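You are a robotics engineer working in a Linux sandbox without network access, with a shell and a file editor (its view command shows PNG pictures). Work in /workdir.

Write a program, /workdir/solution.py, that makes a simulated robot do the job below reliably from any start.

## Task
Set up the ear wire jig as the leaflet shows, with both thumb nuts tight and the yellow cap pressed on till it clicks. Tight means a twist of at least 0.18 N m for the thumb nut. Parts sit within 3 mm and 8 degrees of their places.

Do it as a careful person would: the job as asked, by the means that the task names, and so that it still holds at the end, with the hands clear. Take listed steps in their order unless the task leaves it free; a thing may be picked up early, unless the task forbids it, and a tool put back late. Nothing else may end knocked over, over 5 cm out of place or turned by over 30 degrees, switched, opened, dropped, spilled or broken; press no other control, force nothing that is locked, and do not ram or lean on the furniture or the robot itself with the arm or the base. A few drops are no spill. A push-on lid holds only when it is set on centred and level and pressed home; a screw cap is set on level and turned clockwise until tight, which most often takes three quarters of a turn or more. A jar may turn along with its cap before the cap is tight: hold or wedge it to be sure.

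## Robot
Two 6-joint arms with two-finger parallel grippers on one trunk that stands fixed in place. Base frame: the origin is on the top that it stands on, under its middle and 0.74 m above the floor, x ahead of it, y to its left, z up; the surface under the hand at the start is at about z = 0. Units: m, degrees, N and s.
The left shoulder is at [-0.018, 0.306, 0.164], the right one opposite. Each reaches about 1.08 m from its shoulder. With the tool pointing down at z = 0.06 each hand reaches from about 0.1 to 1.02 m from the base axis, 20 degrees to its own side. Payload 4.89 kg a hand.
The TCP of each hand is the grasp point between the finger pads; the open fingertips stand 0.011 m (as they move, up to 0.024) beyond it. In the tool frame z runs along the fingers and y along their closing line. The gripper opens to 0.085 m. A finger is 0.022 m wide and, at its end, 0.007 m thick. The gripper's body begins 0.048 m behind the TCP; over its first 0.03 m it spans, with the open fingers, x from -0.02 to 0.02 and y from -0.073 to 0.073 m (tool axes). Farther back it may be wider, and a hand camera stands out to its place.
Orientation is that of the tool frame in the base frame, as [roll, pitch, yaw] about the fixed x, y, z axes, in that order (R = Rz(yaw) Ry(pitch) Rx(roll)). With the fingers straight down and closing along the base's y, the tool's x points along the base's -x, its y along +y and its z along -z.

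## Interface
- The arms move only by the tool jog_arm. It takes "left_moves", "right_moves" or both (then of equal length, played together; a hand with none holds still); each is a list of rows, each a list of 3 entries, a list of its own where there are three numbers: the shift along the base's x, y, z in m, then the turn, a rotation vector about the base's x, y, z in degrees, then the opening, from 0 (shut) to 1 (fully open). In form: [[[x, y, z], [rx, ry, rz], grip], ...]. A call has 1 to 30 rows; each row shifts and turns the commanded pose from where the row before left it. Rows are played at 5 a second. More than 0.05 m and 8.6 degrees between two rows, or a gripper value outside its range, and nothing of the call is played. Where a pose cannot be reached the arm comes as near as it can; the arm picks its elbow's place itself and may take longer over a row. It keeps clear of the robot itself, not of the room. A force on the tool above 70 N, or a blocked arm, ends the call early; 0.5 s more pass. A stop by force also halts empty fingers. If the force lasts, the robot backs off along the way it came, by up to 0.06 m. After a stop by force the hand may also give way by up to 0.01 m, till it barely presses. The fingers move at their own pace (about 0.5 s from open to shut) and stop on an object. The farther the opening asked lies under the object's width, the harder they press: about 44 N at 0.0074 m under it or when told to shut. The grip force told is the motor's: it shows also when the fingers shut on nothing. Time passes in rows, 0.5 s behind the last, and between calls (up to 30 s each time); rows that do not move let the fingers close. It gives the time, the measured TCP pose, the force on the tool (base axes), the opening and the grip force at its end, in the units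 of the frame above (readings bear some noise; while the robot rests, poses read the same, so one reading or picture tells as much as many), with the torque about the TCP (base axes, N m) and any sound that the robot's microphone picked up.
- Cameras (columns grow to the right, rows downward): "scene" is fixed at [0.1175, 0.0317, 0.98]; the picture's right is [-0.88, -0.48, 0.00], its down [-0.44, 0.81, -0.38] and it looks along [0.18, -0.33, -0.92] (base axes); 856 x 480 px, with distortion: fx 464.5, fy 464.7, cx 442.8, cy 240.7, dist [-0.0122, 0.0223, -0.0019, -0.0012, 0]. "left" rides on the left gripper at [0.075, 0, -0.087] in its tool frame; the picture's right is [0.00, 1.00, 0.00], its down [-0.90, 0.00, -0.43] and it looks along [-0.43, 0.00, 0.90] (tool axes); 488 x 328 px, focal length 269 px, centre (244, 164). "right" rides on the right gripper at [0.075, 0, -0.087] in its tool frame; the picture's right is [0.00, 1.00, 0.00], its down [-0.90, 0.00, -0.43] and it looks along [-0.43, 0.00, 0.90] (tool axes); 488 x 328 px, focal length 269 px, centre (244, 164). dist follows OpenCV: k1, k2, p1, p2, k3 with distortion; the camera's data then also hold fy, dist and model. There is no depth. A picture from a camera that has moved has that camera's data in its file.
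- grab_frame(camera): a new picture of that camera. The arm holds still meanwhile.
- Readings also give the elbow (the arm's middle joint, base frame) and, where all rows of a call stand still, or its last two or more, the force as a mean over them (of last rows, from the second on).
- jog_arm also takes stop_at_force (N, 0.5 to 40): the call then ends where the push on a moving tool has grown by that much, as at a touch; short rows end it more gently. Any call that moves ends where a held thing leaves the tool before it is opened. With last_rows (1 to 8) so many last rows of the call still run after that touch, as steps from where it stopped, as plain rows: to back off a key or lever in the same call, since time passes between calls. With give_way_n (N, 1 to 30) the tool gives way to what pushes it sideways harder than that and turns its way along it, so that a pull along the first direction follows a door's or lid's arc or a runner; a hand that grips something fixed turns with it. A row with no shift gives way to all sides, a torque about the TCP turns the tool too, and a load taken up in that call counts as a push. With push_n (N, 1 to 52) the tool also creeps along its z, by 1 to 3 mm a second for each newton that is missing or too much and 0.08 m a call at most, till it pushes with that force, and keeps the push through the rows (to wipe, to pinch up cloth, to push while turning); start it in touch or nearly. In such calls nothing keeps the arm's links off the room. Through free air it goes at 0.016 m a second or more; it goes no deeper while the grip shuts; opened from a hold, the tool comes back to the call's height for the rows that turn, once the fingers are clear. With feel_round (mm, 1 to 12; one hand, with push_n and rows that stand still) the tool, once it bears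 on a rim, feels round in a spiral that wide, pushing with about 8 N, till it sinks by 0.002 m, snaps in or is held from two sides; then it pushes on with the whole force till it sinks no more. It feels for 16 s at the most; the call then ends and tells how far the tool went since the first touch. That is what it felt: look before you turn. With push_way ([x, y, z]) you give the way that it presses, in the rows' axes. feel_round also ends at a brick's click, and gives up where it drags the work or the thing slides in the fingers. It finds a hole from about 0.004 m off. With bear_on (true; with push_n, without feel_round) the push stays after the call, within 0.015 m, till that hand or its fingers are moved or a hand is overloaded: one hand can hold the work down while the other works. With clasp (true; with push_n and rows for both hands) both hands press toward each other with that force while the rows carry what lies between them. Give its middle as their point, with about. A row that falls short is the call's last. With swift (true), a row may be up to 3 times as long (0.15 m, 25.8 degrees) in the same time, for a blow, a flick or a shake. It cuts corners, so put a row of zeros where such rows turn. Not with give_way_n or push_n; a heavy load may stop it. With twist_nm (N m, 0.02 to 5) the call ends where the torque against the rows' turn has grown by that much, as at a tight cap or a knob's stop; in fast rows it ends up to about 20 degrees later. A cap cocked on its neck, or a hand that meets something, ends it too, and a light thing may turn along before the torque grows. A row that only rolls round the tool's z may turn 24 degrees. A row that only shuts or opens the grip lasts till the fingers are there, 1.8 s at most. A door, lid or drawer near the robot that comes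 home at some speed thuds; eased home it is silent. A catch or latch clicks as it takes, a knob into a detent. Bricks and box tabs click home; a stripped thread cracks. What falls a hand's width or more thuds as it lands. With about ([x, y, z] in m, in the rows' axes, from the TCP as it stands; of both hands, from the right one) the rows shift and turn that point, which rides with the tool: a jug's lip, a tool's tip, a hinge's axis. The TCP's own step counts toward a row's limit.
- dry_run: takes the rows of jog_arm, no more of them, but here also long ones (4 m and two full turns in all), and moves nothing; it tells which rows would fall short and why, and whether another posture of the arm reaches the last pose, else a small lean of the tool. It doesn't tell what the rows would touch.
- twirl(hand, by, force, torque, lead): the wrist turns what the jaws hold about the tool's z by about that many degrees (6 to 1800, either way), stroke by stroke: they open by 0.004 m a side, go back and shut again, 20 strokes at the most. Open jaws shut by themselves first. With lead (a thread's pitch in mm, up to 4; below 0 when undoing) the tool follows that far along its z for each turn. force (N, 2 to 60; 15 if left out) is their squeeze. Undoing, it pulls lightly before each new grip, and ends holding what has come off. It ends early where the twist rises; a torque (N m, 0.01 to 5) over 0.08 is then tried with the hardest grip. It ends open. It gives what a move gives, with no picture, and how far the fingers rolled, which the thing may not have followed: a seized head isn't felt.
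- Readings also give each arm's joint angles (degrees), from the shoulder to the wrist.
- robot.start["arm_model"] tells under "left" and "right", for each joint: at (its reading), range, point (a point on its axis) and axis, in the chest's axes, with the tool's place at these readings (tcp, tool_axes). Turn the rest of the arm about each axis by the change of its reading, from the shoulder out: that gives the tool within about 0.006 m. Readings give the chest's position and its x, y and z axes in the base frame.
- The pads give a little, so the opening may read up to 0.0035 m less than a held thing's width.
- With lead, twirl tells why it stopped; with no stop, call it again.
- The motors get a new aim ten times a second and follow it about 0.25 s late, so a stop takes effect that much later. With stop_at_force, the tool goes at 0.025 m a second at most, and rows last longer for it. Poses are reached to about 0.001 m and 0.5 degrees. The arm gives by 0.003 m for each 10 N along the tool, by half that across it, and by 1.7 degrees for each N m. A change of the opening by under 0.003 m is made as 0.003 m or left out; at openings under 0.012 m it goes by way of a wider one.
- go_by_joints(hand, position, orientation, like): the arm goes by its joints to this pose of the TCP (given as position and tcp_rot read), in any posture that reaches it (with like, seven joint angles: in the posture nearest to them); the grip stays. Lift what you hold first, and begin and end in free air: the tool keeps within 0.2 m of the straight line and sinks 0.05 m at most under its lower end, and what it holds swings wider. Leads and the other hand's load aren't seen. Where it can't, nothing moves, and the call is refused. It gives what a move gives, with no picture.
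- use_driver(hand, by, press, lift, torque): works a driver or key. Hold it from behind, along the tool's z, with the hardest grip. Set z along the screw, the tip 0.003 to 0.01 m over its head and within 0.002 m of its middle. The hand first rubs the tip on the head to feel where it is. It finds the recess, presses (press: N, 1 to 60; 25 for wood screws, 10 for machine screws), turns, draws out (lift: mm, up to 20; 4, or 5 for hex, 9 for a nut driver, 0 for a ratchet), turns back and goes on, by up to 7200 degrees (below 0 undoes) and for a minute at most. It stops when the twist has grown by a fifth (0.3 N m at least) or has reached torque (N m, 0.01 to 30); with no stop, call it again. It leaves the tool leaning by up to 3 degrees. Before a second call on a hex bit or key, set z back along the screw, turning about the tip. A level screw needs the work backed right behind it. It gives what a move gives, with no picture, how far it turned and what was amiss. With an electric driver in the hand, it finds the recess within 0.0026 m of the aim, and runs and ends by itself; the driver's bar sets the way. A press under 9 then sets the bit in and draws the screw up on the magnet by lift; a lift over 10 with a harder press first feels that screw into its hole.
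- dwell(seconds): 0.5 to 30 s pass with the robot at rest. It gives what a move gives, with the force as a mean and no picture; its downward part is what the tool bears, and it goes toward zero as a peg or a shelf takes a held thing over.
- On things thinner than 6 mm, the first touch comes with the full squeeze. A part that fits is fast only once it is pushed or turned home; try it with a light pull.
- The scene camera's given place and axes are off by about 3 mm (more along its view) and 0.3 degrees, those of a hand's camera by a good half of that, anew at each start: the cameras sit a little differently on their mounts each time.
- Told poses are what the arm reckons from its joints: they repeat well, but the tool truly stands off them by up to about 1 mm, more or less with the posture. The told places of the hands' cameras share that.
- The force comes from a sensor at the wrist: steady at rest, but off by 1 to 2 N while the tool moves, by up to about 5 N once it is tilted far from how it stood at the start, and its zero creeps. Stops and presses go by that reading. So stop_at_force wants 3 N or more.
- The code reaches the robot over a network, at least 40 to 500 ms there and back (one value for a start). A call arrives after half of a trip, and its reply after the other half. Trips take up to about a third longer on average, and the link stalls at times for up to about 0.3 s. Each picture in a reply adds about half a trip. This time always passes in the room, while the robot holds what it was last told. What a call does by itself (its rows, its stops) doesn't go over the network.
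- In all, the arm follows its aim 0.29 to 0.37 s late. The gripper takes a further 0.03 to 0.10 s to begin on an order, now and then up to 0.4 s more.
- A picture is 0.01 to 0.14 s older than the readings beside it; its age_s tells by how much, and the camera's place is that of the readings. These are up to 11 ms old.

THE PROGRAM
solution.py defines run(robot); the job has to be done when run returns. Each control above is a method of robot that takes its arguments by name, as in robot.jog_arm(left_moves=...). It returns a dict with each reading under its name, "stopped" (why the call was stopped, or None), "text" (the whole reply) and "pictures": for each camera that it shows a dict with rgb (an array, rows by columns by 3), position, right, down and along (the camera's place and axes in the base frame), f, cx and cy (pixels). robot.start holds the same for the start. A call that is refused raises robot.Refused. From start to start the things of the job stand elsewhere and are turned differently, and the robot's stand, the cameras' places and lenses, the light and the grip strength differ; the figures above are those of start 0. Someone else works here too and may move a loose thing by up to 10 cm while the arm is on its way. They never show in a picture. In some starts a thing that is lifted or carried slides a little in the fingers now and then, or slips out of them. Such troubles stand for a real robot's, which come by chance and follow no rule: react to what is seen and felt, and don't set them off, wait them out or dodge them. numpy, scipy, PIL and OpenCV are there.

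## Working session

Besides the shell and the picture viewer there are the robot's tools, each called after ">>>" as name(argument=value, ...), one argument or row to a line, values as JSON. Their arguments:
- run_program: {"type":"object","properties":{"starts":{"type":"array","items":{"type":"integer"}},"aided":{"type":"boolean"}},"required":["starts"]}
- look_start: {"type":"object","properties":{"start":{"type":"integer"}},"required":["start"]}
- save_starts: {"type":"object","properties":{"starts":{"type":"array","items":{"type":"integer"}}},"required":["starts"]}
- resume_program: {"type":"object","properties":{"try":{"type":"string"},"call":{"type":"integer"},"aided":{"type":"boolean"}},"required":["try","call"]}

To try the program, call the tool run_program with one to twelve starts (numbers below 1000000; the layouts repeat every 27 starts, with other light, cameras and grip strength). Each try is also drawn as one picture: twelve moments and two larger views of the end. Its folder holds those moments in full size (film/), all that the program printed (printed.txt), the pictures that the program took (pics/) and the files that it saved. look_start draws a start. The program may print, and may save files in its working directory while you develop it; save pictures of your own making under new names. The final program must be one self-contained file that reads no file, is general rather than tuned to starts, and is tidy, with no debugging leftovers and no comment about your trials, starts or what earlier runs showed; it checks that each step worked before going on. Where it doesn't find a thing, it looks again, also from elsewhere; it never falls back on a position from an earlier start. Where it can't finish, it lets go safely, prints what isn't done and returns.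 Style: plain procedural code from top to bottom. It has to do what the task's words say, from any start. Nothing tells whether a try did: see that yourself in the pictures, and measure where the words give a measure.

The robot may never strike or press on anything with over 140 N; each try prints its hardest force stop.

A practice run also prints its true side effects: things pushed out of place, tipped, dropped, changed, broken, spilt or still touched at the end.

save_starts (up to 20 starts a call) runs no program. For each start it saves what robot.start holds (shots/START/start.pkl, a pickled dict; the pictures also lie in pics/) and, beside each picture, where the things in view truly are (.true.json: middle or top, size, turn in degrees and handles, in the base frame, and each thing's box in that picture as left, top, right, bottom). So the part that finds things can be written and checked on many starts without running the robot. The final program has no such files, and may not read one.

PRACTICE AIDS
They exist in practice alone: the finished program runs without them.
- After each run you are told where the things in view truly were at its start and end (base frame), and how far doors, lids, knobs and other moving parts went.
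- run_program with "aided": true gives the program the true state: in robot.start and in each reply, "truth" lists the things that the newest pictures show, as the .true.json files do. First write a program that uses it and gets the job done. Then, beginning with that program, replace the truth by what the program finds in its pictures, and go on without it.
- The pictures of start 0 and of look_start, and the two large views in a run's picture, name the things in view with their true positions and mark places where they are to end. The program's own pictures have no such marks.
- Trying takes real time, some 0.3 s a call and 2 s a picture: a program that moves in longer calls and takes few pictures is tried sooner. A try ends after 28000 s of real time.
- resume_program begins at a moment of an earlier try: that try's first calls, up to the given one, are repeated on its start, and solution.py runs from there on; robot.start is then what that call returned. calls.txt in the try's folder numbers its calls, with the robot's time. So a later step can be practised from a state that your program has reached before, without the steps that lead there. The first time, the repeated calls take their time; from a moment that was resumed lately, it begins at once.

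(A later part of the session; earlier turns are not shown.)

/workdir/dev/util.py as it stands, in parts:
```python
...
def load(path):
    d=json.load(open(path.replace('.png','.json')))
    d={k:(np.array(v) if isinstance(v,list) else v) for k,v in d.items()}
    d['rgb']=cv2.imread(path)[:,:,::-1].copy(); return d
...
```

View /workdir/runs/037_start220/film.png

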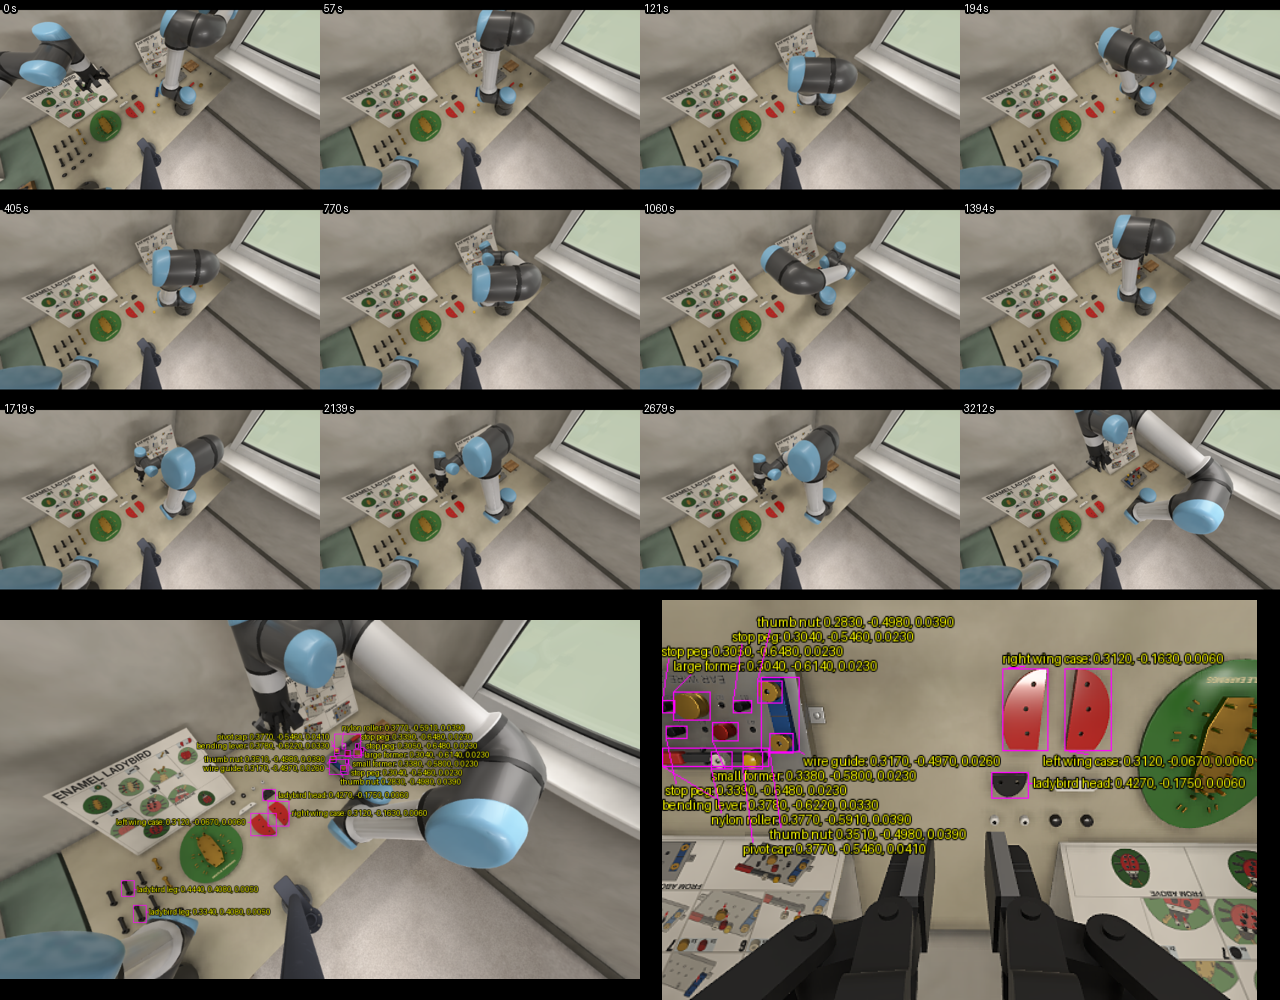

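```bash
cd /workdir && grep -n "clicked" solution.py; sed -n 1670,1844p solution.py
```

```text
375:    s["clicked"] |= "snap" in reply["text"] or "click" in reply["text"]
1474:    s["clicked"] &= thing["kind"] != "pivot cap"
1628:        if play(s, [shifted(touch, -depth * UP)])["stopped"] or s["clicked"] or s["force"][2] - rest > force:
1753:        if not s["clicked"]:
1831:             barred=[], tried=[], held=None, clicked=False, opening=FULLY_OPEN, mount=np.eye(4),
# ---------------------------------------------------------------- the job

HOME = 0.002


def recover(s):
    """After trouble: get the hand empty and clear of everything."""
    note(s, s["robot"].dwell(seconds=2))
    s["aim"], held = s["tool"], s["held"]
    dropped = held and s["width"] < held["width"] - 0.005
    if dropped:
        s["held"] = None
    if s["tool"][2, 3] < 0.09:
        with contextlib.suppress(Trouble):
            withdraw(s)
    if dropped:
        take_stock(s, look_round(s, thing_at(held["kind"], pose(*s["tool"][:2, 3]))))
        survey(s)
    elif held:
        for tilt in (pose(), pose(pitch=90), pose(pitch=-90), s["tool"] @ held["pose"]):
            with contextlib.suppress(NoWay):
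                return put_down(s, resting_places(s, held["kind"], tilt, obstacles(s)))
        raise NoWay(f"there is no way to put the {held['kind']} down")


def relocate(s, thing):
    """Take a part to a handy spot, to rest there in any pose; if it cannot be gripped, push it along."""
    kind, solids = thing["kind"], obstacles(s, [thing])
    for tilts in (rests(kind, [0]), [thing["pose"]]):
        places = np.vstack([resting_places(s, kind, T, solids) for T in tilts])
        if take(s, thing, ways_to_take(s, thing, places, solids)):
            return put_down(s, places)
    return shove(s, thing)


def clear_away(s, thing):
    """Move a loose part that is in the way; forget it if a close look does not bear it out."""
    examine(s, thing, thing["kind"])
    there = [other for other in s["loose"] if gap_between(thing, other) < -0.0035]
    thing = max(there, key=score_of, default=None)
    if thing and trust(s, thing) > 0.69:
        relocate(s, thing)
    elif thing and thing["score"] < 0.69:
        s["loose"] = without(s["loose"], there)


def neighbours(s, things, within):
    """The other loose things that are close to some things, the nearest first."""
    others = without(s["loose"], things)
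    gaps = [min(gap_between(thing, other) for thing in things) for other in others]
    return [others[i] for i in np.argsort(gaps) if gaps[i] < within]


def fetch(s, kind, seat):
    """Find a part and set it into its seat, by way of resting places where it has to be gripped anew."""
    seats, fitted = seat @ alike(kind), thing_at(kind, seat)
    for other in neighbours(s, [fitted], 0.004):
        if other["kind"] != kind:
            clear_away(s, other)
    for attempt in range(6):
        thing = find(s, kind)
        s["tried"].append(middle_of(thing))
        way = take(s, thing, plan(s, thing, seats))
        if way and way["goals"] is seats:
            insert(s, seats)
            let_go(s)
            return withdraw(s)
        if way:
            put_down(s, way["goals"])
        elif attempt % 2 == 0 and (in_the_way := neighbours(s, [thing, fitted], 0.04)):
            clear_away(s, in_the_way[0])
        else:
            relocate(s, thing)
    raise Trouble(f"no fitting grip on the {kind} was found")


def fasten(s, thing, seat):
    """Tighten, press home or line up a part that is in its seat, if it needs that; returns it as it is then seen."""
    kind = thing["kind"]
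    if kind == "thumb nut":
        tighten(s, seat)
    elif kind == "pivot cap":
        press(s, thing, 55)
        if not s["clicked"]:
            raise Trouble("the pivot cap did not click")
    elif kind != "bending lever" and thing["height"] > HOME:
        press(s, thing, 25)
    elif kind == "bending lever" and thing["height"] < HOME < thing["aside"]:
        straighten(s, seat)
    else:
        return thing
    return inspect(s, kind, seat)


def do_step(s, kind, seat, look_first=False):
    """Fit one part and see that it sits.  After trouble the step goes on from how things then stand."""
    troubles = []
    while len(troubles) < 10 and sum(isinstance(trouble, Lost) for trouble in troubles) < 2:
        try:
            if troubles:
                print(f"Trying the {kind} again: {troubles[-1]}.")
                recover(s)
            thing = look_first and inspect(s, kind, seat)
            look_first = True
            if not thing:
                fetch(s, kind, seat)
                thing = inspect(s, kind, seat)
            thing = thing and fasten(s, thing, seat)
            if thing and thing["height"] < HOME:
                return s["seated"].append(thing_at(kind, seat))
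            if thing and kind != "thumb nut":
                s["loose"].append(thing)
                look_first = False
            survey(s)
            raise Trouble(f"the {kind} does not sit in its place")
        except (Trouble, s["robot"].Refused) as why:
            troubles.append(why)
    raise Trouble(troubles[-1])


def get_bearings(s):
    """Find the jig, the leaflet and the loose parts."""
    for tries_left in (2, 1, 0):
        try:
            clear_the_stage(s)
            find_jig(s)
            find_leaflet(s)
            return survey(s, calibrate(s))
        except Trouble:
            if not tries_left:
                raise
            recover(s)


def check_all(s):
    """Look the finished jig over, and see again to any part that does not seem to sit."""
    views = look_round(s, dict(solids=s["fixtures"][:1]))
    for thing in list(s["seated"]):
        kind, seat, others = thing["kind"], thing["pose"], without(s["seated"], [thing])
        seen = as_seated(dict(s, seated=others), kind, seat, views)
        if seen["score"] < 0.5 or seen["height"] > 0.003 or seen["aside"] > HOME:
            s["seated"] = others
            do_step(s, kind, seat, look_first=True)


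def stand_clear(s):
    """Leave the hand empty and high above the bench."""
    for _ in range(3):
        with contextlib.suppress(Trouble, s["robot"].Refused):
            recover(s)
            if travel(s, pose(0.3, -0.25, 0.4) @ DOWN):
                return
    if s["held"]:
        with contextlib.suppress(Trouble):
            feel_down(s, s["aim"], s["aim"][2, 3], 4)
            let_go(s)
            withdraw(s)


def run(robot):
    s = dict(robot=robot, room=[], leaflet=[], fixtures=[], loose=[], strangers=[], hunches=[], seated=[],
             barred=[], tried=[], held=None, clicked=False, opening=FULLY_OPEN, mount=np.eye(4),
             turns=itertools.count())
    note(s, robot.start)
    s["aim"], s["camera"] = s["tool"], inverse(s["tool"]) @ told_pose(robot.start["pictures"]["right"])
    try:
        get_bearings(s)
        for kind, seat in STEPS:
            do_step(s, kind, s["jig"] @ seat)
        check_all(s)
        print("The jig is set up.")
    except (Trouble, robot.Refused) as why:
        missing = Counter(kind for kind, _ in STEPS) - Counter(thing["kind"] for thing in s["seated"])
        print(f"Stopped, as {why}.  Not fitted: {', '.join(missing.elements()) or 'none, but not all is checked'}.")
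    stand_clear(s)
```

```bash
cd /workdir && ls runs/021_start160 runs/023_start162; cat dev/debug.py; for d in runs/021_* runs/023_* runs/024_*; do echo $d; grep -n -i "snap" $d/log.txt | cut -c1-220 | head -3; done | head -80
```

```text
runs/021_start160:
calls.txt
film.png
log.txt
printed.txt
solution.py
views.pkl

runs/023_start162:
calls.txt
film.png
log.txt
printed.txt
solution.py
views.pkl
views1.pkl
views2.pkl

# ---- development only
import pickle as _pickle, time as _time, traceback as _tb, sys as _sys
_log = open('log.txt', 'w', buffering=1)
_views = []
_D = dict(n=0, clock=0, truth=None)
def xyz(T): return np.r_[T[:3,3]*1000,Rotation.from_matrix(T[:3,:3]).as_euler('xyz',degrees=True)].round(1).tolist()
def _short(v):
    if isinstance(v,np.ndarray): return xyz(v) if v.shape==(4,4) else (v.round(4).tolist() if v.size<10 else f'arr{v.shape}')
        if 'image' in v: return f"view{v.get('n')}"
        if 'robot' in v: return 's'
        if 'text' in v: return 'reply'
        return {k:_short(x) for k,x in v.items() if k not in('solids','views')}
    if isinstance(v,(list,tuple)): return [_short(x) for x in v] if len(v)<14 else f'list{len(v)}'
    if isinstance(v,(float,np.floating)): return round(float(v),4)
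    return v
def log(*a): print(f"[{_D['n']} {_D['clock']:.0f}s cpu{_time.process_time():.0f}]", *a, file=_log)
def _trace(name):
    f = globals().get(name)
    if not f: return
    def g(*a, **k):
        try: r = f(*a, **k)
        except Exception as e:
            log('!!', name, repr(e)); raise
        log(name, str(_short([x for x in a if not (isinstance(x,dict) and 'robot' in x)]))[:260], str(_short(k) or '')[:100], '->', _short(r)); return r
    globals()[name] = g
class _Robot:
    def __init__(self, robot): self._r = robot; self.start = robot.start; self.Refused = robot.Refused
    def __getattr__(self, name):
        def call(**k):
            _D['n'] += 1
            try: r = getattr(self._r, name)(**k)
            except Exception as e:
                log('REFUSED', name, e); raise
            _D['clock'] = r.get('clock', _D['clock'])
            if name == 'grab_frame': _D['truth'] = r.get('truth')
            elif name == 'dry_run':
                if 'would fall' in r['text']: log('  dry', r['text'][-150:])
            else:
                extra = [l for l in r['text'].split('\n') if not l.startswith(('left_', 'right_', 'chest', 'clock'))]
                o = {a: _short(b) for a, b in k.items() if 'moves' not in a}
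                log('  ', name, len(k.get('right_moves', [])), o or '', r['right_position'], r['right_tcp_rot'], 'F', r['right_force'], 'M', r['right_moment'], 'w', r['right_opening'], r['right_grasp_force'], r['stopped'] or '', extra or '')
            return r
        return call
_make_view = make_view
def make_view(s, picture):
    v = _make_view(s, picture); v['n'] = _D['n']
    _views.append(dict(n=_D['n'], picture=picture, truth=_D['truth'], s={k: (list(x) if isinstance(x,list) else x) for k, x in s.items() if k in ('tool','width','opening','mount','jig','room','leaflet','fixtures','aim','camera')},
        things={k:[{a:b for a,b in t.items() if a!='views'} for t in s[k]] for k in ('loose','seated')}, held=s['held'] and {a:b for a,b in s['held'].items() if a!='views'}))
    return v
for _n in TRACE: _trace(_n)
_run = run
def run(robot):
    try: _run(_Robot(robot))
    except Exception:
        log(_tb.format_exc()); raise
    finally:
        for v in _views: v['picture'] = dict(v['picture'], rgb=cv2.imencode('.png', v['picture']['rgb'])[1])
        for i in range(0, len(_views), 120): _pickle.dump(_views[i:i+120], open('views.pkl' if not i else f'views{i//120}.pkl', 'wb'))
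runs/021_start103
226:[293 1092s cpu73]    jog_arm 1  [0.3276, -0.5963, 0.0708] [180.0, -0.2, 11.8] F [0.1, 2.9, 14.6] M [0.17, -0.04, 0.03] w 0.0 22.9  ["right joints allow a turn about the tool's z of: [60.0, -280.0]", 'head pan, tilt: 
runs/021_start110
310:[446 1059s cpu157]    jog_arm 1  [0.3773, -0.5459, 0.0708] [179.9, 0.2, 23.4] F [-4.0, 3.5, 21.2] M [0.19, 0.14, 0.01] w 0.0 35.1  ["right joints allow a turn about the tool's z of: [60.0, -280.0]", 'head pan, tilt: 
runs/021_start111
227:[290 808s cpu53]    jog_arm 1  [0.3779, -0.2457, 0.0714] [179.8, 0.1, 43.6] F [-5.4, 0.3, 21.8] M [-0.1, 0.16, -0.02] w 0.0 33.8  ["right joints allow a turn about the tool's z of: [30.0, -310.0]", 'heard: snap']
runs/021_start149
204:[263 758s cpu45]    jog_arm 1  [0.3763, -0.245, 0.0709] [-180.0, 0.1, -120.9] F [-4.2, -0.9, 12.7] M [0.0, -0.06, 0.0] w 0.0 32.0  ["right joints allow a turn about the tool's z of: [220.0, -120.0]", 'heard: snap']
runs/021_start151
207:[270 734s cpu68]    jog_arm 1  [0.3774, -0.2456, 0.0709] [179.9, -0.1, -120.9] F [-4.3, -2.8, 16.1] M [-0.18, 0.0, 0.01] w 0.0 32.5  ["right joints allow a turn about the tool's z of: [220.0, -120.0]", 'heard: snap']
runs/021_start152
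276:[414 1115s cpu209]    jog_arm 1  [0.3765, -0.4456, 0.0707] [179.6, -0.1, -4.9] F [-4.8, 2.0, 23.6] M [-0.04, 0.17, -0.03] w 0.0 13.3  ["right joints allow a turn about the tool's z of: [20.0, -330.0]", 'head pan, til
runs/021_start153
246:[341 943s cpu72]    jog_arm 1  [0.3777, -0.5453, 0.071] [-179.9, 0.2, -6.4] F [0.3, 0.8, 15.1] M [0.04, 0.3, 0.01] w 0.0 33.1  ["right joints allow a turn about the tool's z of: [30.0, -310.0]", 'head pan, tilt: [-49
runs/021_start156
225:[302 919s cpu65]    jog_arm 1  [0.3782, -0.4459, 0.071] [-179.9, 0.0, 40.5] F [-5.3, 3.9, 21.3] M [0.03, 0.21, 0.01] w 0.0 20.5  ["right joints allow a turn about the tool's z of: [60.0, -280.0]", 'heard: snap']
runs/021_start159
207:[266 722s cpu49]    jog_arm 1  [0.3774, -0.246, 0.0708] [-180.0, 0.3, -121.3] F [-3.5, -1.1, 20.6] M [-0.02, 0.07, 0.0] w 0.0 31.2  ["right joints allow a turn about the tool's z of: [220.0, -120.0]", 'heard: snap']
runs/021_start160
206:[265 812s cpu45]    jog_arm 1  [0.378, -0.4459, 0.0714] [180.0, -0.4, 85.2] F [-2.6, 1.4, 11.6] M [0.09, 0.22, 0.02] w 0.0 10.2  ["right joints allow a turn about the tool's z of: [110.0, -240.0]", 'head pan, tilt: [
runs/023_start162
275:[398 972s cpu79]    jog_arm 1  [0.3783, -0.2463, 0.071] [179.9, 0.1, -121.3] F [-5.3, 0.1, 20.6] M [-0.19, 0.17, -0.02] w 0.0 31.1  ["right joints allow a turn about the tool's z of: [220.0, -120.0]", 'heard: snap']
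runs/023_start164
260:[360 886s cpu55]    jog_arm 1  [0.3781, -0.5461, 0.0711] [-179.8, 0.0, 23.3] F [-2.9, 2.3, 12.2] M [0.11, 0.06, 0.01] w 0.0 15.1  ["right joints allow a turn about the tool's z of: [60.0, -280.0]", 'heard: snap']
runs/023_start170
280:[401 863s cpu66]    jog_arm 1  [0.378, -0.346, 0.0707] [-179.8, 0.2, -121.7] F [-3.4, -1.4, 14.9] M [0.04, 0.08, 0.0] w 0.0 18.6  ["right joints allow a turn about the tool's z of: [240.0, -100.0]", 'head pan, tilt: 
runs/023_start172
326:[490 1227s cpu141]    jog_arm 1  [0.3778, -0.446, 0.0712] [179.7, 0.0, -139.5] F [-3.1, 0.8, 12.6] M [0.16, 0.26, -0.01] w 0.0 15.6  ["right joints allow a turn about the tool's z of: [240.0, -100.0]", 'head pan, til
runs/023_start175
364:[547 1116s cpu109]    jog_arm 1  [0.3781, -0.3964, 0.0705] [179.6, 0.0, -115.4] F [-5.2, 2.4, 20.4] M [0.02, 0.25, 0.03] w 0.0 16.4  ["right joints allow a turn about the tool's z of: [260.0, -90.0]", 'heard: snap']
runs/023_start177
486:[805 2202s cpu523]    jog_arm 1  [0.3281, -0.346, 0.0714] [-180.0, 0.2, -74.7] F [-6.7, 0.0, 21.6] M [0.19, 0.19, 0.01] w 0.0 20.6  ["right joints allow a turn about the tool's z of: [290.0, -50.0]", 'head pan, tilt:
runs/023_start181
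284:[405 920s cpu79]    jog_arm 1  [0.3781, -0.2957, 0.0714] [179.7, -0.1, -113.5] F [-6.4, -0.1, 21.0] M [-0.02, 0.13, 0.02] w 0.0 29.2  ["right joints allow a turn about the tool's z of: [240.0, -100.0]", 'heard: snap'
runs/023_start184
610:[991 2381s cpu477]    jog_arm 2 {'push_n': 10, 'feel_round': 2.5, 'push_way': [0, 0, -1]} [0.3275, -0.5962, 0.0594] [179.4, 0.5, 105.1] F [0.6, 0.4, 0.8] M [-0.06, 0.02, 0.03] w 0.0216 22.4 stopped in row 2 (right ha
runs/024_start163
350:[517 1376s cpu224]    jog_arm 1  [0.3769, -0.2958, 0.0708] [179.8, 0.0, -38.3] F [-5.3, 0.4, 24.5] M [0.01, 0.15, 0.01] w 0.0 22.9  ["right joints allow a turn about the tool's z of: [310.0, -30.0]", 'heard: snap']
runs/024_start165
572:[919 2216s cpu510]    jog_arm 1  [0.378, -0.2452, 0.0708] [-179.9, 0.0, 74.0] F [-6.8, -1.8, 23.4] M [-0.12, 0.23, 0.0] w 0.0 24.3  ["right joints allow a turn about the tool's z of: [60.0, -280.0]", 'heard: snap']
runs/024_start166
526:[750 1589s cpu217]    jog_arm 1  [0.3769, -0.5451, 0.0711] [179.9, 0.0, 38.2] F [-3.0, 2.7, 16.0] M [-0.04, 0.01, -0.01] w 0.0 17.7  ["right joints allow a turn about the tool's z of: [70.0, -270.0]", 'head pan, tilt
runs/024_start167
322:[478 1090s cpu130]    jog_arm 1  [0.3782, -0.2464, 0.0709] [-179.8, 0.2, 73.9] F [-5.8, -1.9, 20.5] M [0.09, 0.23, 0.03] w 0.0 16.9  ["right joints allow a turn about the tool's z of: [60.0, -280.0]", 'heard: snap']
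runs/024_start168
485:[801 2029s cpu520]    jog_arm 1  [0.3775, -0.2461, 0.0709] [179.8, 0.1, -121.4] F [-8.5, -1.6, 28.4] M [-0.05, 0.1, -0.01] w 0.0 14.6  ["right joints allow a turn about the tool's z of: [220.0, -120.0]", 'heard: snap
runs/024_start169
384:[586 1308s cpu207]    jog_arm 1  [0.3782, -0.2465, 0.0709] [179.9, -0.1, -121.3] F [-6.2, -1.7, 20.7] M [-0.02, 0.12, 0.02] w 0.0 12.1  ["right joints allow a turn about the tool's z of: [220.0, -120.0]", 'heard: sna
runs/024_start171
252:[354 878s cpu121]    jog_arm 1  [0.3774, -0.5471, 0.0717] [179.9, 0.2, -6.8] F [-3.8, 2.4, 20.4] M [0.21, 0.14, 0.03] w 0.0 19.1  ["right joints allow a turn about the tool's z of: [30.0, -310.0]", 'head pan, tilt: [
runs/024_start173
298:[438 1067s cpu167]    jog_arm 1  [0.3779, -0.446, 0.0708] [179.7, -0.1, -139.5] F [-5.5, 1.9, 21.3] M [0.17, 0.17, 0.01] w 0.0 29.9  ["right joints allow a turn about the tool's z of: [240.0, -100.0]", 'head pan, til
```

```bash
cd /workdir && cat > /tmp/capz.py <<'E'
import pickle,glob,re,collections,sys
for d in sorted(glob.glob('runs/02[134]_*')):
    snap=[int(re.match(r'\[(\d+)',l).group(1)) for l in open(d+'/log.txt') if 'snap' in l]
    before=collections.Counter(); after=collections.Counter()
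    for f in sorted(glob.glob(d+'/views*.pkl')):
        try: V=pickle.load(open(f,'rb'))
        except Exception as e: continue
        for v in V:
            for t in v['truth'] or []:
                if 'cap' in str(t.get('name',t.get('what',''))):
                    m=t.get('middle') or t.get('top')
                    if m[2]>0.03:
                        (after if snap and v['n']>snap[-1] else before)[round(m[2],4)]+=1
    print(d,snap,dict(before),dict(after))
E
python /tmp/capz.py; grep -n "snap" runs/023_start184/log.txt | cut -c1-600
```

```text
610:[991 2381s cpu477]    jog_arm 2 {'push_n': 10, 'feel_round': 2.5, 'push_way': [0, 0, -1]} [0.3275, -0.5962, 0.0594] [179.4, 0.5, 105.1] F [0.6, 0.4, 0.8] M [-0.06, 0.02, 0.03] w 0.0216 22.4 stopped in row 2 (right hand): it sank and bears again, or is held from two sides; the commanded pose is now the measured one ["right joints allow a turn about the tool's z of: [150.0, -190.0]", 'the right tool went since the first touch: [-0.0002, 0.0017, -0.007]', 'head pan, tilt: [-42.9, 46.7]', 'heard: snap', 'stopped in row 2 (right hand): it sank and bears again, or is held from two sides; the comTraceback (most recent call last):
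  File "/tmp/capz.py", line 12, in <module>
    if m[2]>0.03:
       ~^^^
TypeError: 'NoneType' object is not subscriptable
```

```bash
cd /workdir && python - <<'E'
import pickle
V=pickle.load(open('runs/021_start160/views.pkl','rb'))
print([t for t in V[-1]['truth'] if 'cap' in str(t)][:2])
E
```

```text
[{'name': 'pivot cap', 'centre': [0.377, -0.446, 0.04], 'size': [0.022, 0.022, 0.015], 'yaw': 117.0, 'tilt': 0, 'foot_top_z': [0.032, 0.047]}]
```

```bash
cd /workdir && cat > /tmp/capz.py <<'E'
import pickle,glob,re,collections,sys
for d in sorted(glob.glob('runs/02[134]_*')+glob.glob('runs/01[467]_*')):
    try: snap=[int(re.match(r'\[(\d+)',l).group(1)) for l in open(d+'/log.txt') if 'snap' in l]
    except Exception: continue
    before=collections.Counter(); after=collections.Counter(); nuts=None
    for f in sorted(glob.glob(d+'/views*.pkl')):
        try: V=pickle.load(open(f,'rb'))
        except Exception as e: continue
        for v in V:
            nn=[(t['centre'][2],*t['foot_top_z']) for t in v['truth'] or [] if t['name']=='thumb nut']
            if len(nn)==2: nuts=nn
            for t in v['truth'] or []:
                if t['name']=='pivot cap':
                    m=t['centre']
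                    if 0.03<m[2]<0.05:
                        (after if snap and v['n']>snap[-1] else before)[(m[2],*t['foot_top_z'],t['tilt'])]+=1
    print(d[5:],snap,list(before),list(after),nuts)
E
python /tmp/capz.py
```

```text
014_start54 [214] [] [] None
014_start56 [217] [] [] None
014_start73 [212] [] [] None
016_start100 [276] [] [(0.04, 0.032, 0.047, 0)] [(0.039, 0.032, 0.047), (0.039, 0.032, 0.047)]
016_start101 [229] [] [(0.04, 0.032, 0.047, 0)] [(0.039, 0.032, 0.047), (0.039, 0.032, 0.047)]
016_start103 [] [] [] [(0.04, 0.032, 0.047), (0.04, 0.033, 0.048)]
016_start104 [224] [] [(0.04, 0.032, 0.047, 0)] [(0.039, 0.032, 0.047), (0.039, 0.032, 0.047)]
016_start107 [225] [] [(0.04, 0.032, 0.047, 0)] [(0.039, 0.032, 0.047), (0.039, 0.032, 0.047)]
016_start81 [220] [] [(0.04, 0.032, 0.047, 0)] [(0.039, 0.032, 0.047), (0.039, 0.032, 0.047)]
016_start82 [222] [] [(0.04, 0.032, 0.047, 0)] [(0.039, 0.032, 0.047), (0.039, 0.032, 0.047)]
016_start85 [243] [] [(0.04, 0.032, 0.047, 0)] [(0.039, 0.032, 0.047), (0.039, 0.032, 0.047)]
016_start93 [222] [] [(0.04, 0.032, 0.047, 0)] [(0.039, 0.032, 0.047), (0.039, 0.032, 0.047)]
016_start94 [222] [] [(0.04, 0.032, 0.047, 0)] [(0.039, 0.032, 0.047), (0.039, 0.032, 0.047)]
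016_start96 [227] [] [(0.04, 0.032, 0.047, 0)] [(0.039, 0.032, 0.047), (0.039, 0.032, 0.047)]
017_start103 [280] [(0.041, 0.034, 0.049, 0)] [(0.04, 0.032, 0.047, 0)] [(0.039, 0.032, 0.047), (0.039, 0.032, 0.047)]
017_start110 [] [] [] None
017_start111 [] [] [] None
017_start113 [266] [(0.041, 0.034, 0.049, 0)] [(0.04, 0.032, 0.047, 0)] [(0.039, 0.032, 0.047), (0.039, 0.032, 0.047)]
017_start114 [269] [(0.041, 0.034, 0.049, 0)] [(0.04, 0.032, 0.047, 0)] [(0.039, 0.032, 0.047), (0.039, 0.032, 0.047)]
017_start115 [262] [(0.041, 0.034, 0.049, 0)] [(0.04, 0.032, 0.047, 0)] [(0.039, 0.032, 0.047), (0.039, 0.032, 0.047)]
017_start116 [419] [] [] None
017_start117 [369] [(0.041, 0.034, 0.049, 0)] [(0.04, 0.032, 0.047, 0)] [(0.039, 0.032, 0.047), (0.039, 0.032, 0.047)]
017_start118 [265] [(0.041, 0.034, 0.049, 0)] [(0.04, 0.032, 0.047, 0)] [(0.039, 0.032, 0.047), (0.039, 0.032, 0.047)]
017_start119 [268] [(0.041, 0.034, 0.049, 0)] [(0.04, 0.032, 0.047, 0)] [(0.039, 0.032, 0.047), (0.039, 0.032, 0.047)]
021_start103 [293] [(0.041, 0.034, 0.049, 0)] [(0.04, 0.032, 0.047, 0)] [(0.04, 0.032, 0.047), (0.039, 0.032, 0.047)]
021_start110 [446] [(0.041, 0.034, 0.049, 0)] [(0.04, 0.032, 0.047, 0)] [(0.039, 0.032, 0.047), (0.039, 0.032, 0.047)]
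021_start111 [290] [(0.041, 0.034, 0.049, 0)] [(0.04, 0.032, 0.047, 0)] [(0.039, 0.032, 0.047), (0.039, 0.032, 0.047)]
021_start149 [263] [(0.041, 0.034, 0.049, 0)] [(0.04, 0.032, 0.047, 0)] [(0.039, 0.032, 0.047), (0.039, 0.032, 0.047)]
021_start151 [270] [(0.041, 0.034, 0.049, 0)] [(0.04, 0.032, 0.047, 0)] [(0.039, 0.032, 0.047), (0.039, 0.032, 0.047)]
021_start152 [414] [] [] None
021_start153 [341] [(0.041, 0.034, 0.049, 0)] [(0.04, 0.032, 0.047, 0)] [(0.039, 0.032, 0.047), (0.039, 0.032, 0.047)]
021_start156 [302] [(0.041, 0.034, 0.049, 0)] [(0.04, 0.032, 0.047, 0)] [(0.039, 0.032, 0.047), (0.039, 0.032, 0.047)]
021_start159 [266] [(0.041, 0.034, 0.049, 0)] [(0.04, 0.032, 0.047, 0)] [(0.039, 0.032, 0.047), (0.039, 0.032, 0.047)]
021_start160 [265] [(0.041, 0.034, 0.049, 0)] [(0.04, 0.032, 0.047, 0)] [(0.039, 0.032, 0.047), (0.039, 0.032, 0.047)]
023_start162 [398] [(0.041, 0.034, 0.049, 0)] [(0.04, 0.032, 0.047, 0)] [(0.039, 0.032, 0.047), (0.039, 0.032, 0.047)]
023_start164 [360] [(0.041, 0.034, 0.049, 0)] [(0.04, 0.032, 0.047, 0)] [(0.039, 0.032, 0.047), (0.039, 0.032, 0.047)]
023_start170 [401] [(0.041, 0.034, 0.049, 0)] [(0.04, 0.032, 0.047, 0)] [(0.039, 0.032, 0.047), (0.039, 0.032, 0.047)]
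023_start172 [490] [(0.041, 0.034, 0.049, 0)] [(0.04, 0.032, 0.047, 0)] [(0.039, 0.032, 0.047), (0.039, 0.032, 0.047)]
023_start175 [547] [(0.041, 0.034, 0.049, 0)] [(0.04, 0.032, 0.047, 0)] [(0.039, 0.032, 0.047), (0.039, 0.032, 0.047)]
023_start177 [805] [(0.031, 0.017, 0.044, 90), (0.041, 0.034, 0.049, 0)] [(0.04, 0.032, 0.047, 0)] [(0.039, 0.032, 0.047), (0.039, 0.032, 0.047)]
023_start181 [405] [(0.041, 0.034, 0.049, 0)] [(0.04, 0.032, 0.047, 0)] [(0.039, 0.032, 0.047), (0.039, 0.032, 0.047)]
023_start184 [991] [] [(0.04, 0.032, 0.047, 0)] [(0.039, 0.032, 0.047), (0.039, 0.032, 0.047)]
024_start163 [517] [(0.041, 0.034, 0.049, 0)] [(0.04, 0.032, 0.047, 0)] [(0.039, 0.032, 0.047), (0.039, 0.032, 0.047)]
024_start165 [919] [(0.041, 0.034, 0.049, 0)] [(0.04, 0.032, 0.047, 0)] [(0.039, 0.032, 0.047), (0.039, 0.032, 0.047)]
024_start166 [750] [(0.041, 0.034, 0.049, 0)] [(0.04, 0.032, 0.047, 0)] [(0.039, 0.032, 0.047), (0.039, 0.032, 0.047)]
024_start167 [478] [(0.041, 0.034, 0.049, 0)] [(0.04, 0.032, 0.047, 0)] [(0.039, 0.032, 0.047), (0.039, 0.032, 0.047)]
024_start168 [801] [(0.041, 0.034, 0.049, 0)] [(0.04, 0.032, 0.047, 0)] [(0.039, 0.032, 0.047), (0.039, 0.032, 0.047)]
024_start169 [586] [(0.041, 0.034, 0.049, 0)] [(0.04, 0.032, 0.047, 0)] [(0.039, 0.032, 0.047), (0.039, 0.032, 0.047)]
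024_start171 [354] [(0.041, 0.034, 0.049, 0)] [(0.04, 0.032, 0.047, 0)] [(0.039, 0.032, 0.047), (0.039, 0.032, 0.047)]
024_start173 [438] [(0.041, 0.034, 0.049, 0)] [(0.04, 0.032, 0.047, 0)] [(0.039, 0.032, 0.047), (0.039, 0.032, 0.047)]
```

```bash
cd /workdir; cat dev/lib.py; python - <<'E'
L=[l.split() for l in open('/workdir/runs/037_start220/calls.txt')]
print(len(L))
import itertools
out=[]
for k,g in itertools.groupby(L,key=lambda l:l[3]):
    g=list(g); out.append(f"{g[0][0]}@{float(g[0][1]):.0f}:{k[:4]}{len(g) if len(g)>1 else ''}")
print(' '.join(o for o in out if 'dry_' not in o and not (o.endswith('jog_') )))
E
ls runs/037_start220/pics | grep png | tr '\n' ' '
```

```text
# loads the solution's sources into the caller's namespace, plus helpers to load saved pictures as views
import glob,pickle,json,os,sys,time
for _f in sorted(glob.glob('/workdir/dev/src/[a-y]*.py')): exec(compile(open(_f).read(),_f,'exec'))
np.set_printoptions(suppress=True,precision=4,linewidth=160)
def picture(path):
    d=json.load(open(path.replace('.png','.json')))
    d={k:(np.array(v) if isinstance(v,list) else v) for k,v in d.items()}
    d['rgb']=cv2.imread(path)[:,:,::-1].copy(); return d
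def blank(): return dict(room=[],leaflet=[],fixtures=[],loose=[],strangers=[],hunches=[],tried=[],seated=[],held=None,barred=[],opening=0.085,width=0.085,mount=np.eye(4))
def save(name,im): cv2.imwrite(name,np.ascontiguousarray(np.clip(im,0,255).astype(np.uint8)[:,:,::-1]) if im.ndim==3 else im)
def grid(ims,cols):
    h=max(i.shape[0] for i in ims);w=max(i.shape[1] for i in ims)
    M=np.zeros(((len(ims)+cols-1)//cols*h,cols*w,3),np.uint8)
    for k,i in enumerate(ims): M[k//cols*h:k//cols*h+i.shape[0],k%cols*w:k%cols*w+i.shape[1]]=np.clip(i if i.ndim==3 else i[...,None],0,255)
    return M
def xyz(T): return np.r_[T[:3,3]*1000,Rotation.from_matrix(T[:3,:3]).as_euler('xyz',degrees=True)].round(1)
OFFY=[0,-.05,-.3,0,-.3,0,0,0,-.1,-.3,-.2,-.2,0,-.15,0,-.1,0,-.2,-.3,-.05,0,-.2,-.35,-.05,0,-.2,0]
def off(s): return np.array([-.05 if s%27 in (15,22) else 0,OFFY[s%27],0])
def raw_run(folder): return sum((pickle.load(open(f,'rb')) for f in sorted(glob.glob(folder+'/views*.pkl'))),[])
def load_run(folder):
    L=raw_run(folder)
    for v in L: v['picture']['rgb']=cv2.imdecode(v['picture']['rgb'],1); v['s'].setdefault('camera',inverse(L[0]['s']['tool'])@told_pose(L[0]['picture']))
    return L
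def true_things(tr):
    if isinstance(tr,dict): tr=tr.get('things') or sum([x['things'] if isinstance(x,dict) else x for x in tr.values()],[])
    return tr or []
DATA=sorted(glob.glob('/workdir/runs/01[1-3]_start*'),key=lambda f:int(f.split('start')[1])%27)
def dataset(folder):
    """state, views (calibrated), merged truth"""
    L=load_run(folder); s=blank(); s.update(L[-1]['s']); set_jig(s,s['jig']); s.setdefault('camera',inverse(L[3]['s']['tool'])@told_pose(L[3]['picture'])); views=[]; T={}
    for v in L:
        w=make_view(dict(s,tool=v['s']['tool'],width=v['s']['width']),v['picture']); w['n']=v['n']; w['truth']=true_things(v['truth']); views.append(w)
        for t in w['truth']:
            if not any(u['name']==t['name'] and length(np.array(u['centre'])-t['centre'])<0.004 for u in T.values()): T[len(T)]=t
    return s,views,list(T.values())
def crop(v,p,r=0.03,n=160,things=(),image=None):
    rr=r/((p-v['eye'][:3,3])@v['eye'][:3,2])*v['f'];y,x=np.mgrid[-rr:rr:n*1j,-rr:rr:n*1j];c=pixels(v,p)
    im=np.clip(sample(v['image'] if image is None else image,c+np.dstack([x,y]),cv2.INTER_CUBIC),0,255)
    if image is None: im=np.clip(im*150/max(60,np.median(im)),0,255)
    im=np.ascontiguousarray(im.astype(np.uint8))
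    for t in things:
        P,_=part_edges(t['kind'])(apply(inverse(t['pose']),v['eye'][:3,3]))
        for q in (pixels(v,apply(t['pose'],P))-c+rr)/(2*rr)*(n-1): cv2.circle(im,(int(round(q[0])),int(round(q[1]))),1,(0,255,255),-1)
    return im
def maskim(v):
    im=np.dstack([v['free']*90.]*3).astype(np.float32)
    for c,col in dict(blue=(0,80,255),red=(255,0,0),gold=(255,200,0),black=(160,0,200),white=(255,255,255)).items(): im[v['colours'][c]>0]=col
    return im
def restore(v):
    """state and view of one logged picture"""
    s=blank(); s.update(v['s']); s.update({k:list(x) for k,x in v['things'].items()}); s['held']=v['held']
    w=make_view(s,v['picture']); w['n']=v['n']; w['truth']=true_things(v['truth']); return s,w
import warnings; warnings.filterwarnings('ignore',message='Gimbal')
1216
1@1:dwel 2@5:jog_2 6@11:grab 9@15:grab 12@22:grab 15@26:grab 18@31:grab 21@34:grab 24@38:grab 27@47:grab 30@51:grab 33@54:grab 36@57:grab 39@61:grab 42@64:grab 45@67:grab 48@71:grab 51@87:grab 54@92:grab 58@100:grab 59@102:jog_5 66@112:grab 68@115:grab 70@116:grab 71@118:jog_4 77@128:grab 80@132:grab 83@135:grab 86@142:grab 89@151:jog_2 91@153:grab 92@154:jog_5 99@166:dwel 102@169:grab 105@173:grab 108@178:grab 111@182:grab 114@185:grab 117@188:grab 120@191:grab 123@194:grab 126@197:grab 130@200:grab 133@204:grab 136@207:grab 139@218:grab 142@222:grab 145@225:grab 148@229:grab 151@232:grab 154@239:grab 158@244:grab 159@246:jog_5 166@256:grab 168@259:grab 170@261:grab 171@263:jog_4 177@270:grab 180@275:grab 182@278:jog_2 184@342:twir 185@344:jog_2 188@348:jog_2 190@405:twir 191@406:jog_2 194@410:jog_2 196@463:twir 197@464:jog_2 200@468:jog_2 202@473:dwel 203@474:jog_2 205@477:dwel4 209@488:jog_3 214@495:grab 217@499:grab 220@502:grab 223@509:grab 227@518:grab 228@519:jog_5 235@530:grab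 237@532:grab 239@535:grab 240@536:jog_4 246@545:grab 249@550:grab 251@553:jog_2 253@609:twir 254@611:jog_2 257@617:jog_2 259@673:twir 260@675:jog_2 263@680:jog_2 265@732:twir 266@733:jog_2 269@738:jog_2 271@743:dwel 272@744:jog_2 274@747:dwel4 278@755:jog_3 283@761:grab 286@765:grab 289@771:grab 292@776:grab 296@786:grab 297@788:jog_5 304@799:grab 306@802:grab 308@803:grab 309@805:jog_4 315@815:grab 318@818:grab 321@823:grab 324@830:grab 328@836:grab 329@837:jog_5 336@850:grab 338@853:grab 340@855:grab 341@856:jog_4 347@866:grab 350@870:grab 352@874:jog_9 363@889:grab 366@893:grab 369@896:grab 372@900:grab 376@911:grab 377@912:jog_5 384@922:grab 386@925:grab 388@927:grab 389@928:jog_4 395@937:grab 398@941:grab 401@945:grab 404@950:grab 407@960:jog_2 409@962:grab 410@964:jog_5 417@974:grab 419@977:grab 421@979:grab 422@980:jog_4 428@990:grab 431@994:grab 434@997:grab 437@1001:grab 440@1006:grab 443@1010:grab 446@1019:grab 449@1026:grab 453@1034:grab 454@1036:jog_5 461@1048:dwel 464@1051:grab 467@1055:grab 470@1065:grab 473@1069:grab 476@1072:grab 479@1075:grab 482@1078:grab 485@1080:grab 488@1084:grab 491@1088:grab 494@1095:grab 497@1099:grab 500@1131:grab 503@1136:grab 506@1139:grab 509@1142:grab 512@1145:grab 515@1152:grab 519@1161:grab 520@1162:jog_5 527@1172:grab 529@1175:grab 531@1177:grab 532@1178:jog_4 538@1187:grab 541@1191:grab 544@1194:grab 547@1198:grab 550@1207:grab 553@1212:grab 556@1232:grab 558@1239:jog_2 560@1241:grab 563@1252:grab 566@1257:grab 569@1290:grab 571@1298:jog_2 573@1300:grab 577@1310:grab 578@1311:jog_5 584@1326:jog_2 586@1328:grab 588@1330:grab 590@1332:grab 591@1334:jog_4 597@1344:grab 600@1349:grab 603@1352:grab 606@1356:grab 609@1365:grab 612@1370:grab 615@1397:grab 618@1401:grab 621@1408:grab 624@1413:grab 627@1434:grab 630@1438:grab 633@1444:grab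 636@1450:grab 639@1474:grab 642@1478:grab 645@1484:grab 648@1488:grab 651@1501:grab 653@1508:jog_2 655@1510:grab 658@1518:grab 661@1524:grab 664@1547:grab 667@1552:grab 670@1560:grab 673@1564:grab 676@1577:grab 679@1583:grab 682@1593:grab 685@1597:grab 688@1628:grab 691@1633:grab 693@1646:jog_2 695@1650:grab 697@1657:jog_2 699@1660:grab 703@1695:grab 704@1697:jog_5 710@1708:jog_6 718@1719:grab 721@1724:grab 724@1733:grab 727@1740:grab 730@1761:grab 733@1767:grab 736@1777:grab 739@1780:grab 742@1807:grab 744@1814:jog_2 746@1815:grab 749@1822:grab 752@1828:grab 755@1838:grab 757@1845:jog_2 759@1846:grab 762@1856:grab 764@1863:jog_2 766@1867:grab 769@1893:grab 772@1898:grab 775@1908:grab 778@1912:grab 782@1941:grab 783@1943:jog_5 789@1956:jog_6 797@1969:grab 800@1974:grab 803@1987:jog_2 805@1990:grab 806@1991:jog_5 813@2004:grab 815@2006:grab 817@2008:grab 818@2010:jog_4 824@2018:grab 827@2023:grab 830@2027:grab 833@2033:grab 836@2043:grab 839@2047:grab 842@2083:grab 845@2088:grab 847@2101:jog_2 849@2103:grab 851@2110:jog_2 853@2115:grab 856@2141:grab 859@2147:grab 862@2158:grab 865@2165:grab 868@2199:grab 870@2206:jog_2 872@2208:grab 875@2214:grab 877@2222:jog_2 879@2225:grab 882@2242:grab 885@2247:grab 888@2258:grab 891@2262:grab 894@2281:grab 897@2286:grab 900@2292:grab 903@2300:grab 906@2316:grab 909@2323:grab 912@2329:grab 915@2335:grab 918@2343:grab 921@2349:grab 924@2359:grab 927@2363:grab 930@2398:grab 933@2401:grab 936@2404:grab 939@2407:grab 942@2410:grab 945@2414:grab 948@2417:grab 951@2420:grab 954@2424:grab 957@2428:grab 960@2444:grab 963@2450:grab 966@2459:grab 969@2463:grab 972@2487:grab 975@2492:grab 978@2503:grab 981@2507:grab 984@2534:grab 987@2540:grab 990@2550:grab 993@2554:grab 996@2590:grab 999@2596:grab 1002@2604:grab 1005@2607:grab 1008@2634:grab 1011@2640:grab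 1014@2650:grab 1017@2657:grab 1020@2685:grab 1023@2691:grab 1026@2700:grab 1029@2704:grab 1032@2728:grab 1035@2732:grab 1038@2745:grab 1041@2749:grab 1043@2786:jog_2 1045@2789:grab 1048@2794:grab 1051@2799:grab 1054@2804:grab 1057@2812:grab 1060@2817:grab 1063@2824:grab 1066@2827:grab 1069@2849:grab 1072@2855:grab 1075@2862:grab 1078@2865:grab 1081@2895:grab 1083@2902:jog_2 1085@2904:grab 1088@2911:grab 1091@2917:grab 1094@2939:grab 1097@2945:grab 1100@2953:grab 1103@2960:grab 1106@2969:grab 1109@2973:grab 1112@2976:grab 1115@2979:grab 1118@2982:grab 1121@2986:grab 1124@2989:grab 1127@2992:grab 1130@2995:grab 1133@2998:grab 1136@3012:grab 1139@3018:grab 1142@3027:grab 1145@3031:grab 1148@3057:grab 1151@3062:grab 1154@3073:grab 1157@3077:grab 1160@3115:jog_2 1162@3117:grab 1163@3119:jog_5 1169@3133:jog_7 1178@3148:grab 1181@3152:grab 1185@3164:grab 1186@3166:jog_5 1193@3178:grab 1195@3181:grab 1197@3183:grab 1198@3184:jog_4 1204@3192:grab 1207@3196:grab 1210@3199:grab 1213@3204:grab 1214@3208:dwel
000_left.png 000_right.png 000_scene.png 007_right.png 011_right.png 015_right.png 018_right.png 022_right.png 025_right.png 029_right.png 033_right.png 037_right.png 040_right.png 044_right.png 047_right.png 051_right.png 054_right.png 058_right.png 062_right.png 066_right.png 071_right.png 081_right.png 083_right.png 085_right.png 094_right.png 097_right.png 1000_right.png 1003_right.png 1006_right.png 1009_right.png 1012_right.png 1015_right.png 1018_right.png 101_right.png 1021_right.png 1024_right.png 1027_right.png 1030_right.png 1033_right.png 1036_right.png 1039_right.png 1042_right.png 1046_right.png 1049_right.png 104_right.png 1052_right.png 1055_right.png 1058_right.png 1061_right.png 1064_right.png 1067_right.png 1070_right.png 1073_right.png 1076_right.png 1079_right.png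 1083_right.png 1086_right.png 1089_right.png 1092_right.png 1095_right.png 1098_right.png 1101_right.png 1104_right.png 1108_right.png 1111_right.png 1114_right.png 1117_right.png 111_right.png 1120_right.png 1123_right.png 1127_right.png 1130_right.png 1133_right.png 1136_right.png 1139_right.png 1142_right.png 1145_right.png 1149_right.png 1152_right.png 1155_right.png 1158_right.png 1161_right.png 1164_right.png 1167_right.png 1170_right.png 1174_right.png 1177_right.png 1180_right.png 1183_right.png 1186_right.png 1189_right.png 1192_right.png 1195_right.png 1198_right.png 1201_right.png 1204_right.png 1207_right.png 1210_right.png 1213_right.png 1216_right.png 1219_right.png 1222_right.png 1227_right.png 123_right.png 1244_right.png 1247_right.png 1251_right.png 1259_right.png 1261_right.png 1263_right.png 1270_right.png 1273_right.png 1276_right.png 1279_right.png 127_right.png 130_right.png 133_right.png 137_right.png 140_right.png 143_right.png 146_right.png 150_right.png 154_right.png 157_right.png 161_right.png 165_right.png 168_right.png 171_right.png 174_right.png 178_right.png 181_right.png 186_right.png 194_right.png 197_right.png 199_right.png 206_right.png 210_right.png 248_right.png 251_right.png 254_right.png 257_right.png 262_right.png 270_right.png 272_right.png 274_right.png 282_right.png 285_right.png 322_right.png 325_right.png 329_right.png 332_right.png 336_right.png 344_right.png 346_right.png 348_right.png 356_right.png 359_right.png 362_right.png 365_right.png 369_right.png 377_right.png 379_right.png 381_right.png 389_right.png 392_right.png 405_right.png 408_right.png 411_right.png 414_right.png 419_right.png 427_right.png 429_right.png 431_right.png 438_right.png 441_right.png 444_right.png 447_right.png 453_right.png 461_right.png 463_right.png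 465_right.png 472_right.png 475_right.png 478_right.png 481_right.png 485_right.png 488_right.png 491_right.png 494_right.png 498_right.png 509_right.png 512_right.png 516_right.png 519_right.png 522_right.png 525_right.png 528_right.png 531_right.png 534_right.png 537_right.png 540_right.png 543_right.png 547_right.png 550_right.png 553_right.png 556_right.png 559_right.png 562_right.png 566_right.png 574_right.png 576_right.png 578_right.png 586_right.png 589_right.png 592_right.png 595_right.png 598_right.png 601_right.png 604_right.png 608_right.png 612_right.png 615_right.png 618_right.png 622_right.png 626_right.png 636_right.png 638_right.png 640_right.png 647_right.png 650_right.png 653_right.png 656_right.png 659_right.png 662_right.png 666_right.png 669_right.png 672_right.png 675_right.png 678_right.png 681_right.png 684_right.png 687_right.png 691_right.png 694_right.png 697_right.png 700_right.png 703_right.png 707_right.png 710_right.png 713_right.png 716_right.png 720_right.png 723_right.png 726_right.png 729_right.png 732_right.png 735_right.png 738_right.png 741_right.png 744_right.png 749_right.png 753_right.png 757_right.png 772_right.png 776_right.png 779_right.png 782_right.png 785_right.png 788_right.png 791_right.png 794_right.png 797_right.png 802_right.png 805_right.png 808_right.png 811_right.png 815_right.png 818_right.png 822_right.png 825_right.png 828_right.png 831_right.png 835_right.png 839_right.png 854_right.png 857_right.png 862_right.png 870_right.png 872_right.png 874_right.png 882_right.png 885_right.png 888_right.png 891_right.png 894_right.png 897_right.png 900_right.png 903_right.png 907_right.png 911_right.png 915_right.png 918_right.png 921_right.png 924_right.png 927_right.png 931_right.png 934_right.png 938_right.png 941_right.png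 944_right.png 948_right.png 951_right.png 954_right.png 957_right.png 960_right.png 963_right.png 966_right.png 969_right.png 972_right.png 975_right.png 978_right.png 981_right.png 984_right.png 987_right.png 991_right.png 994_right.png 997_right.png 
```

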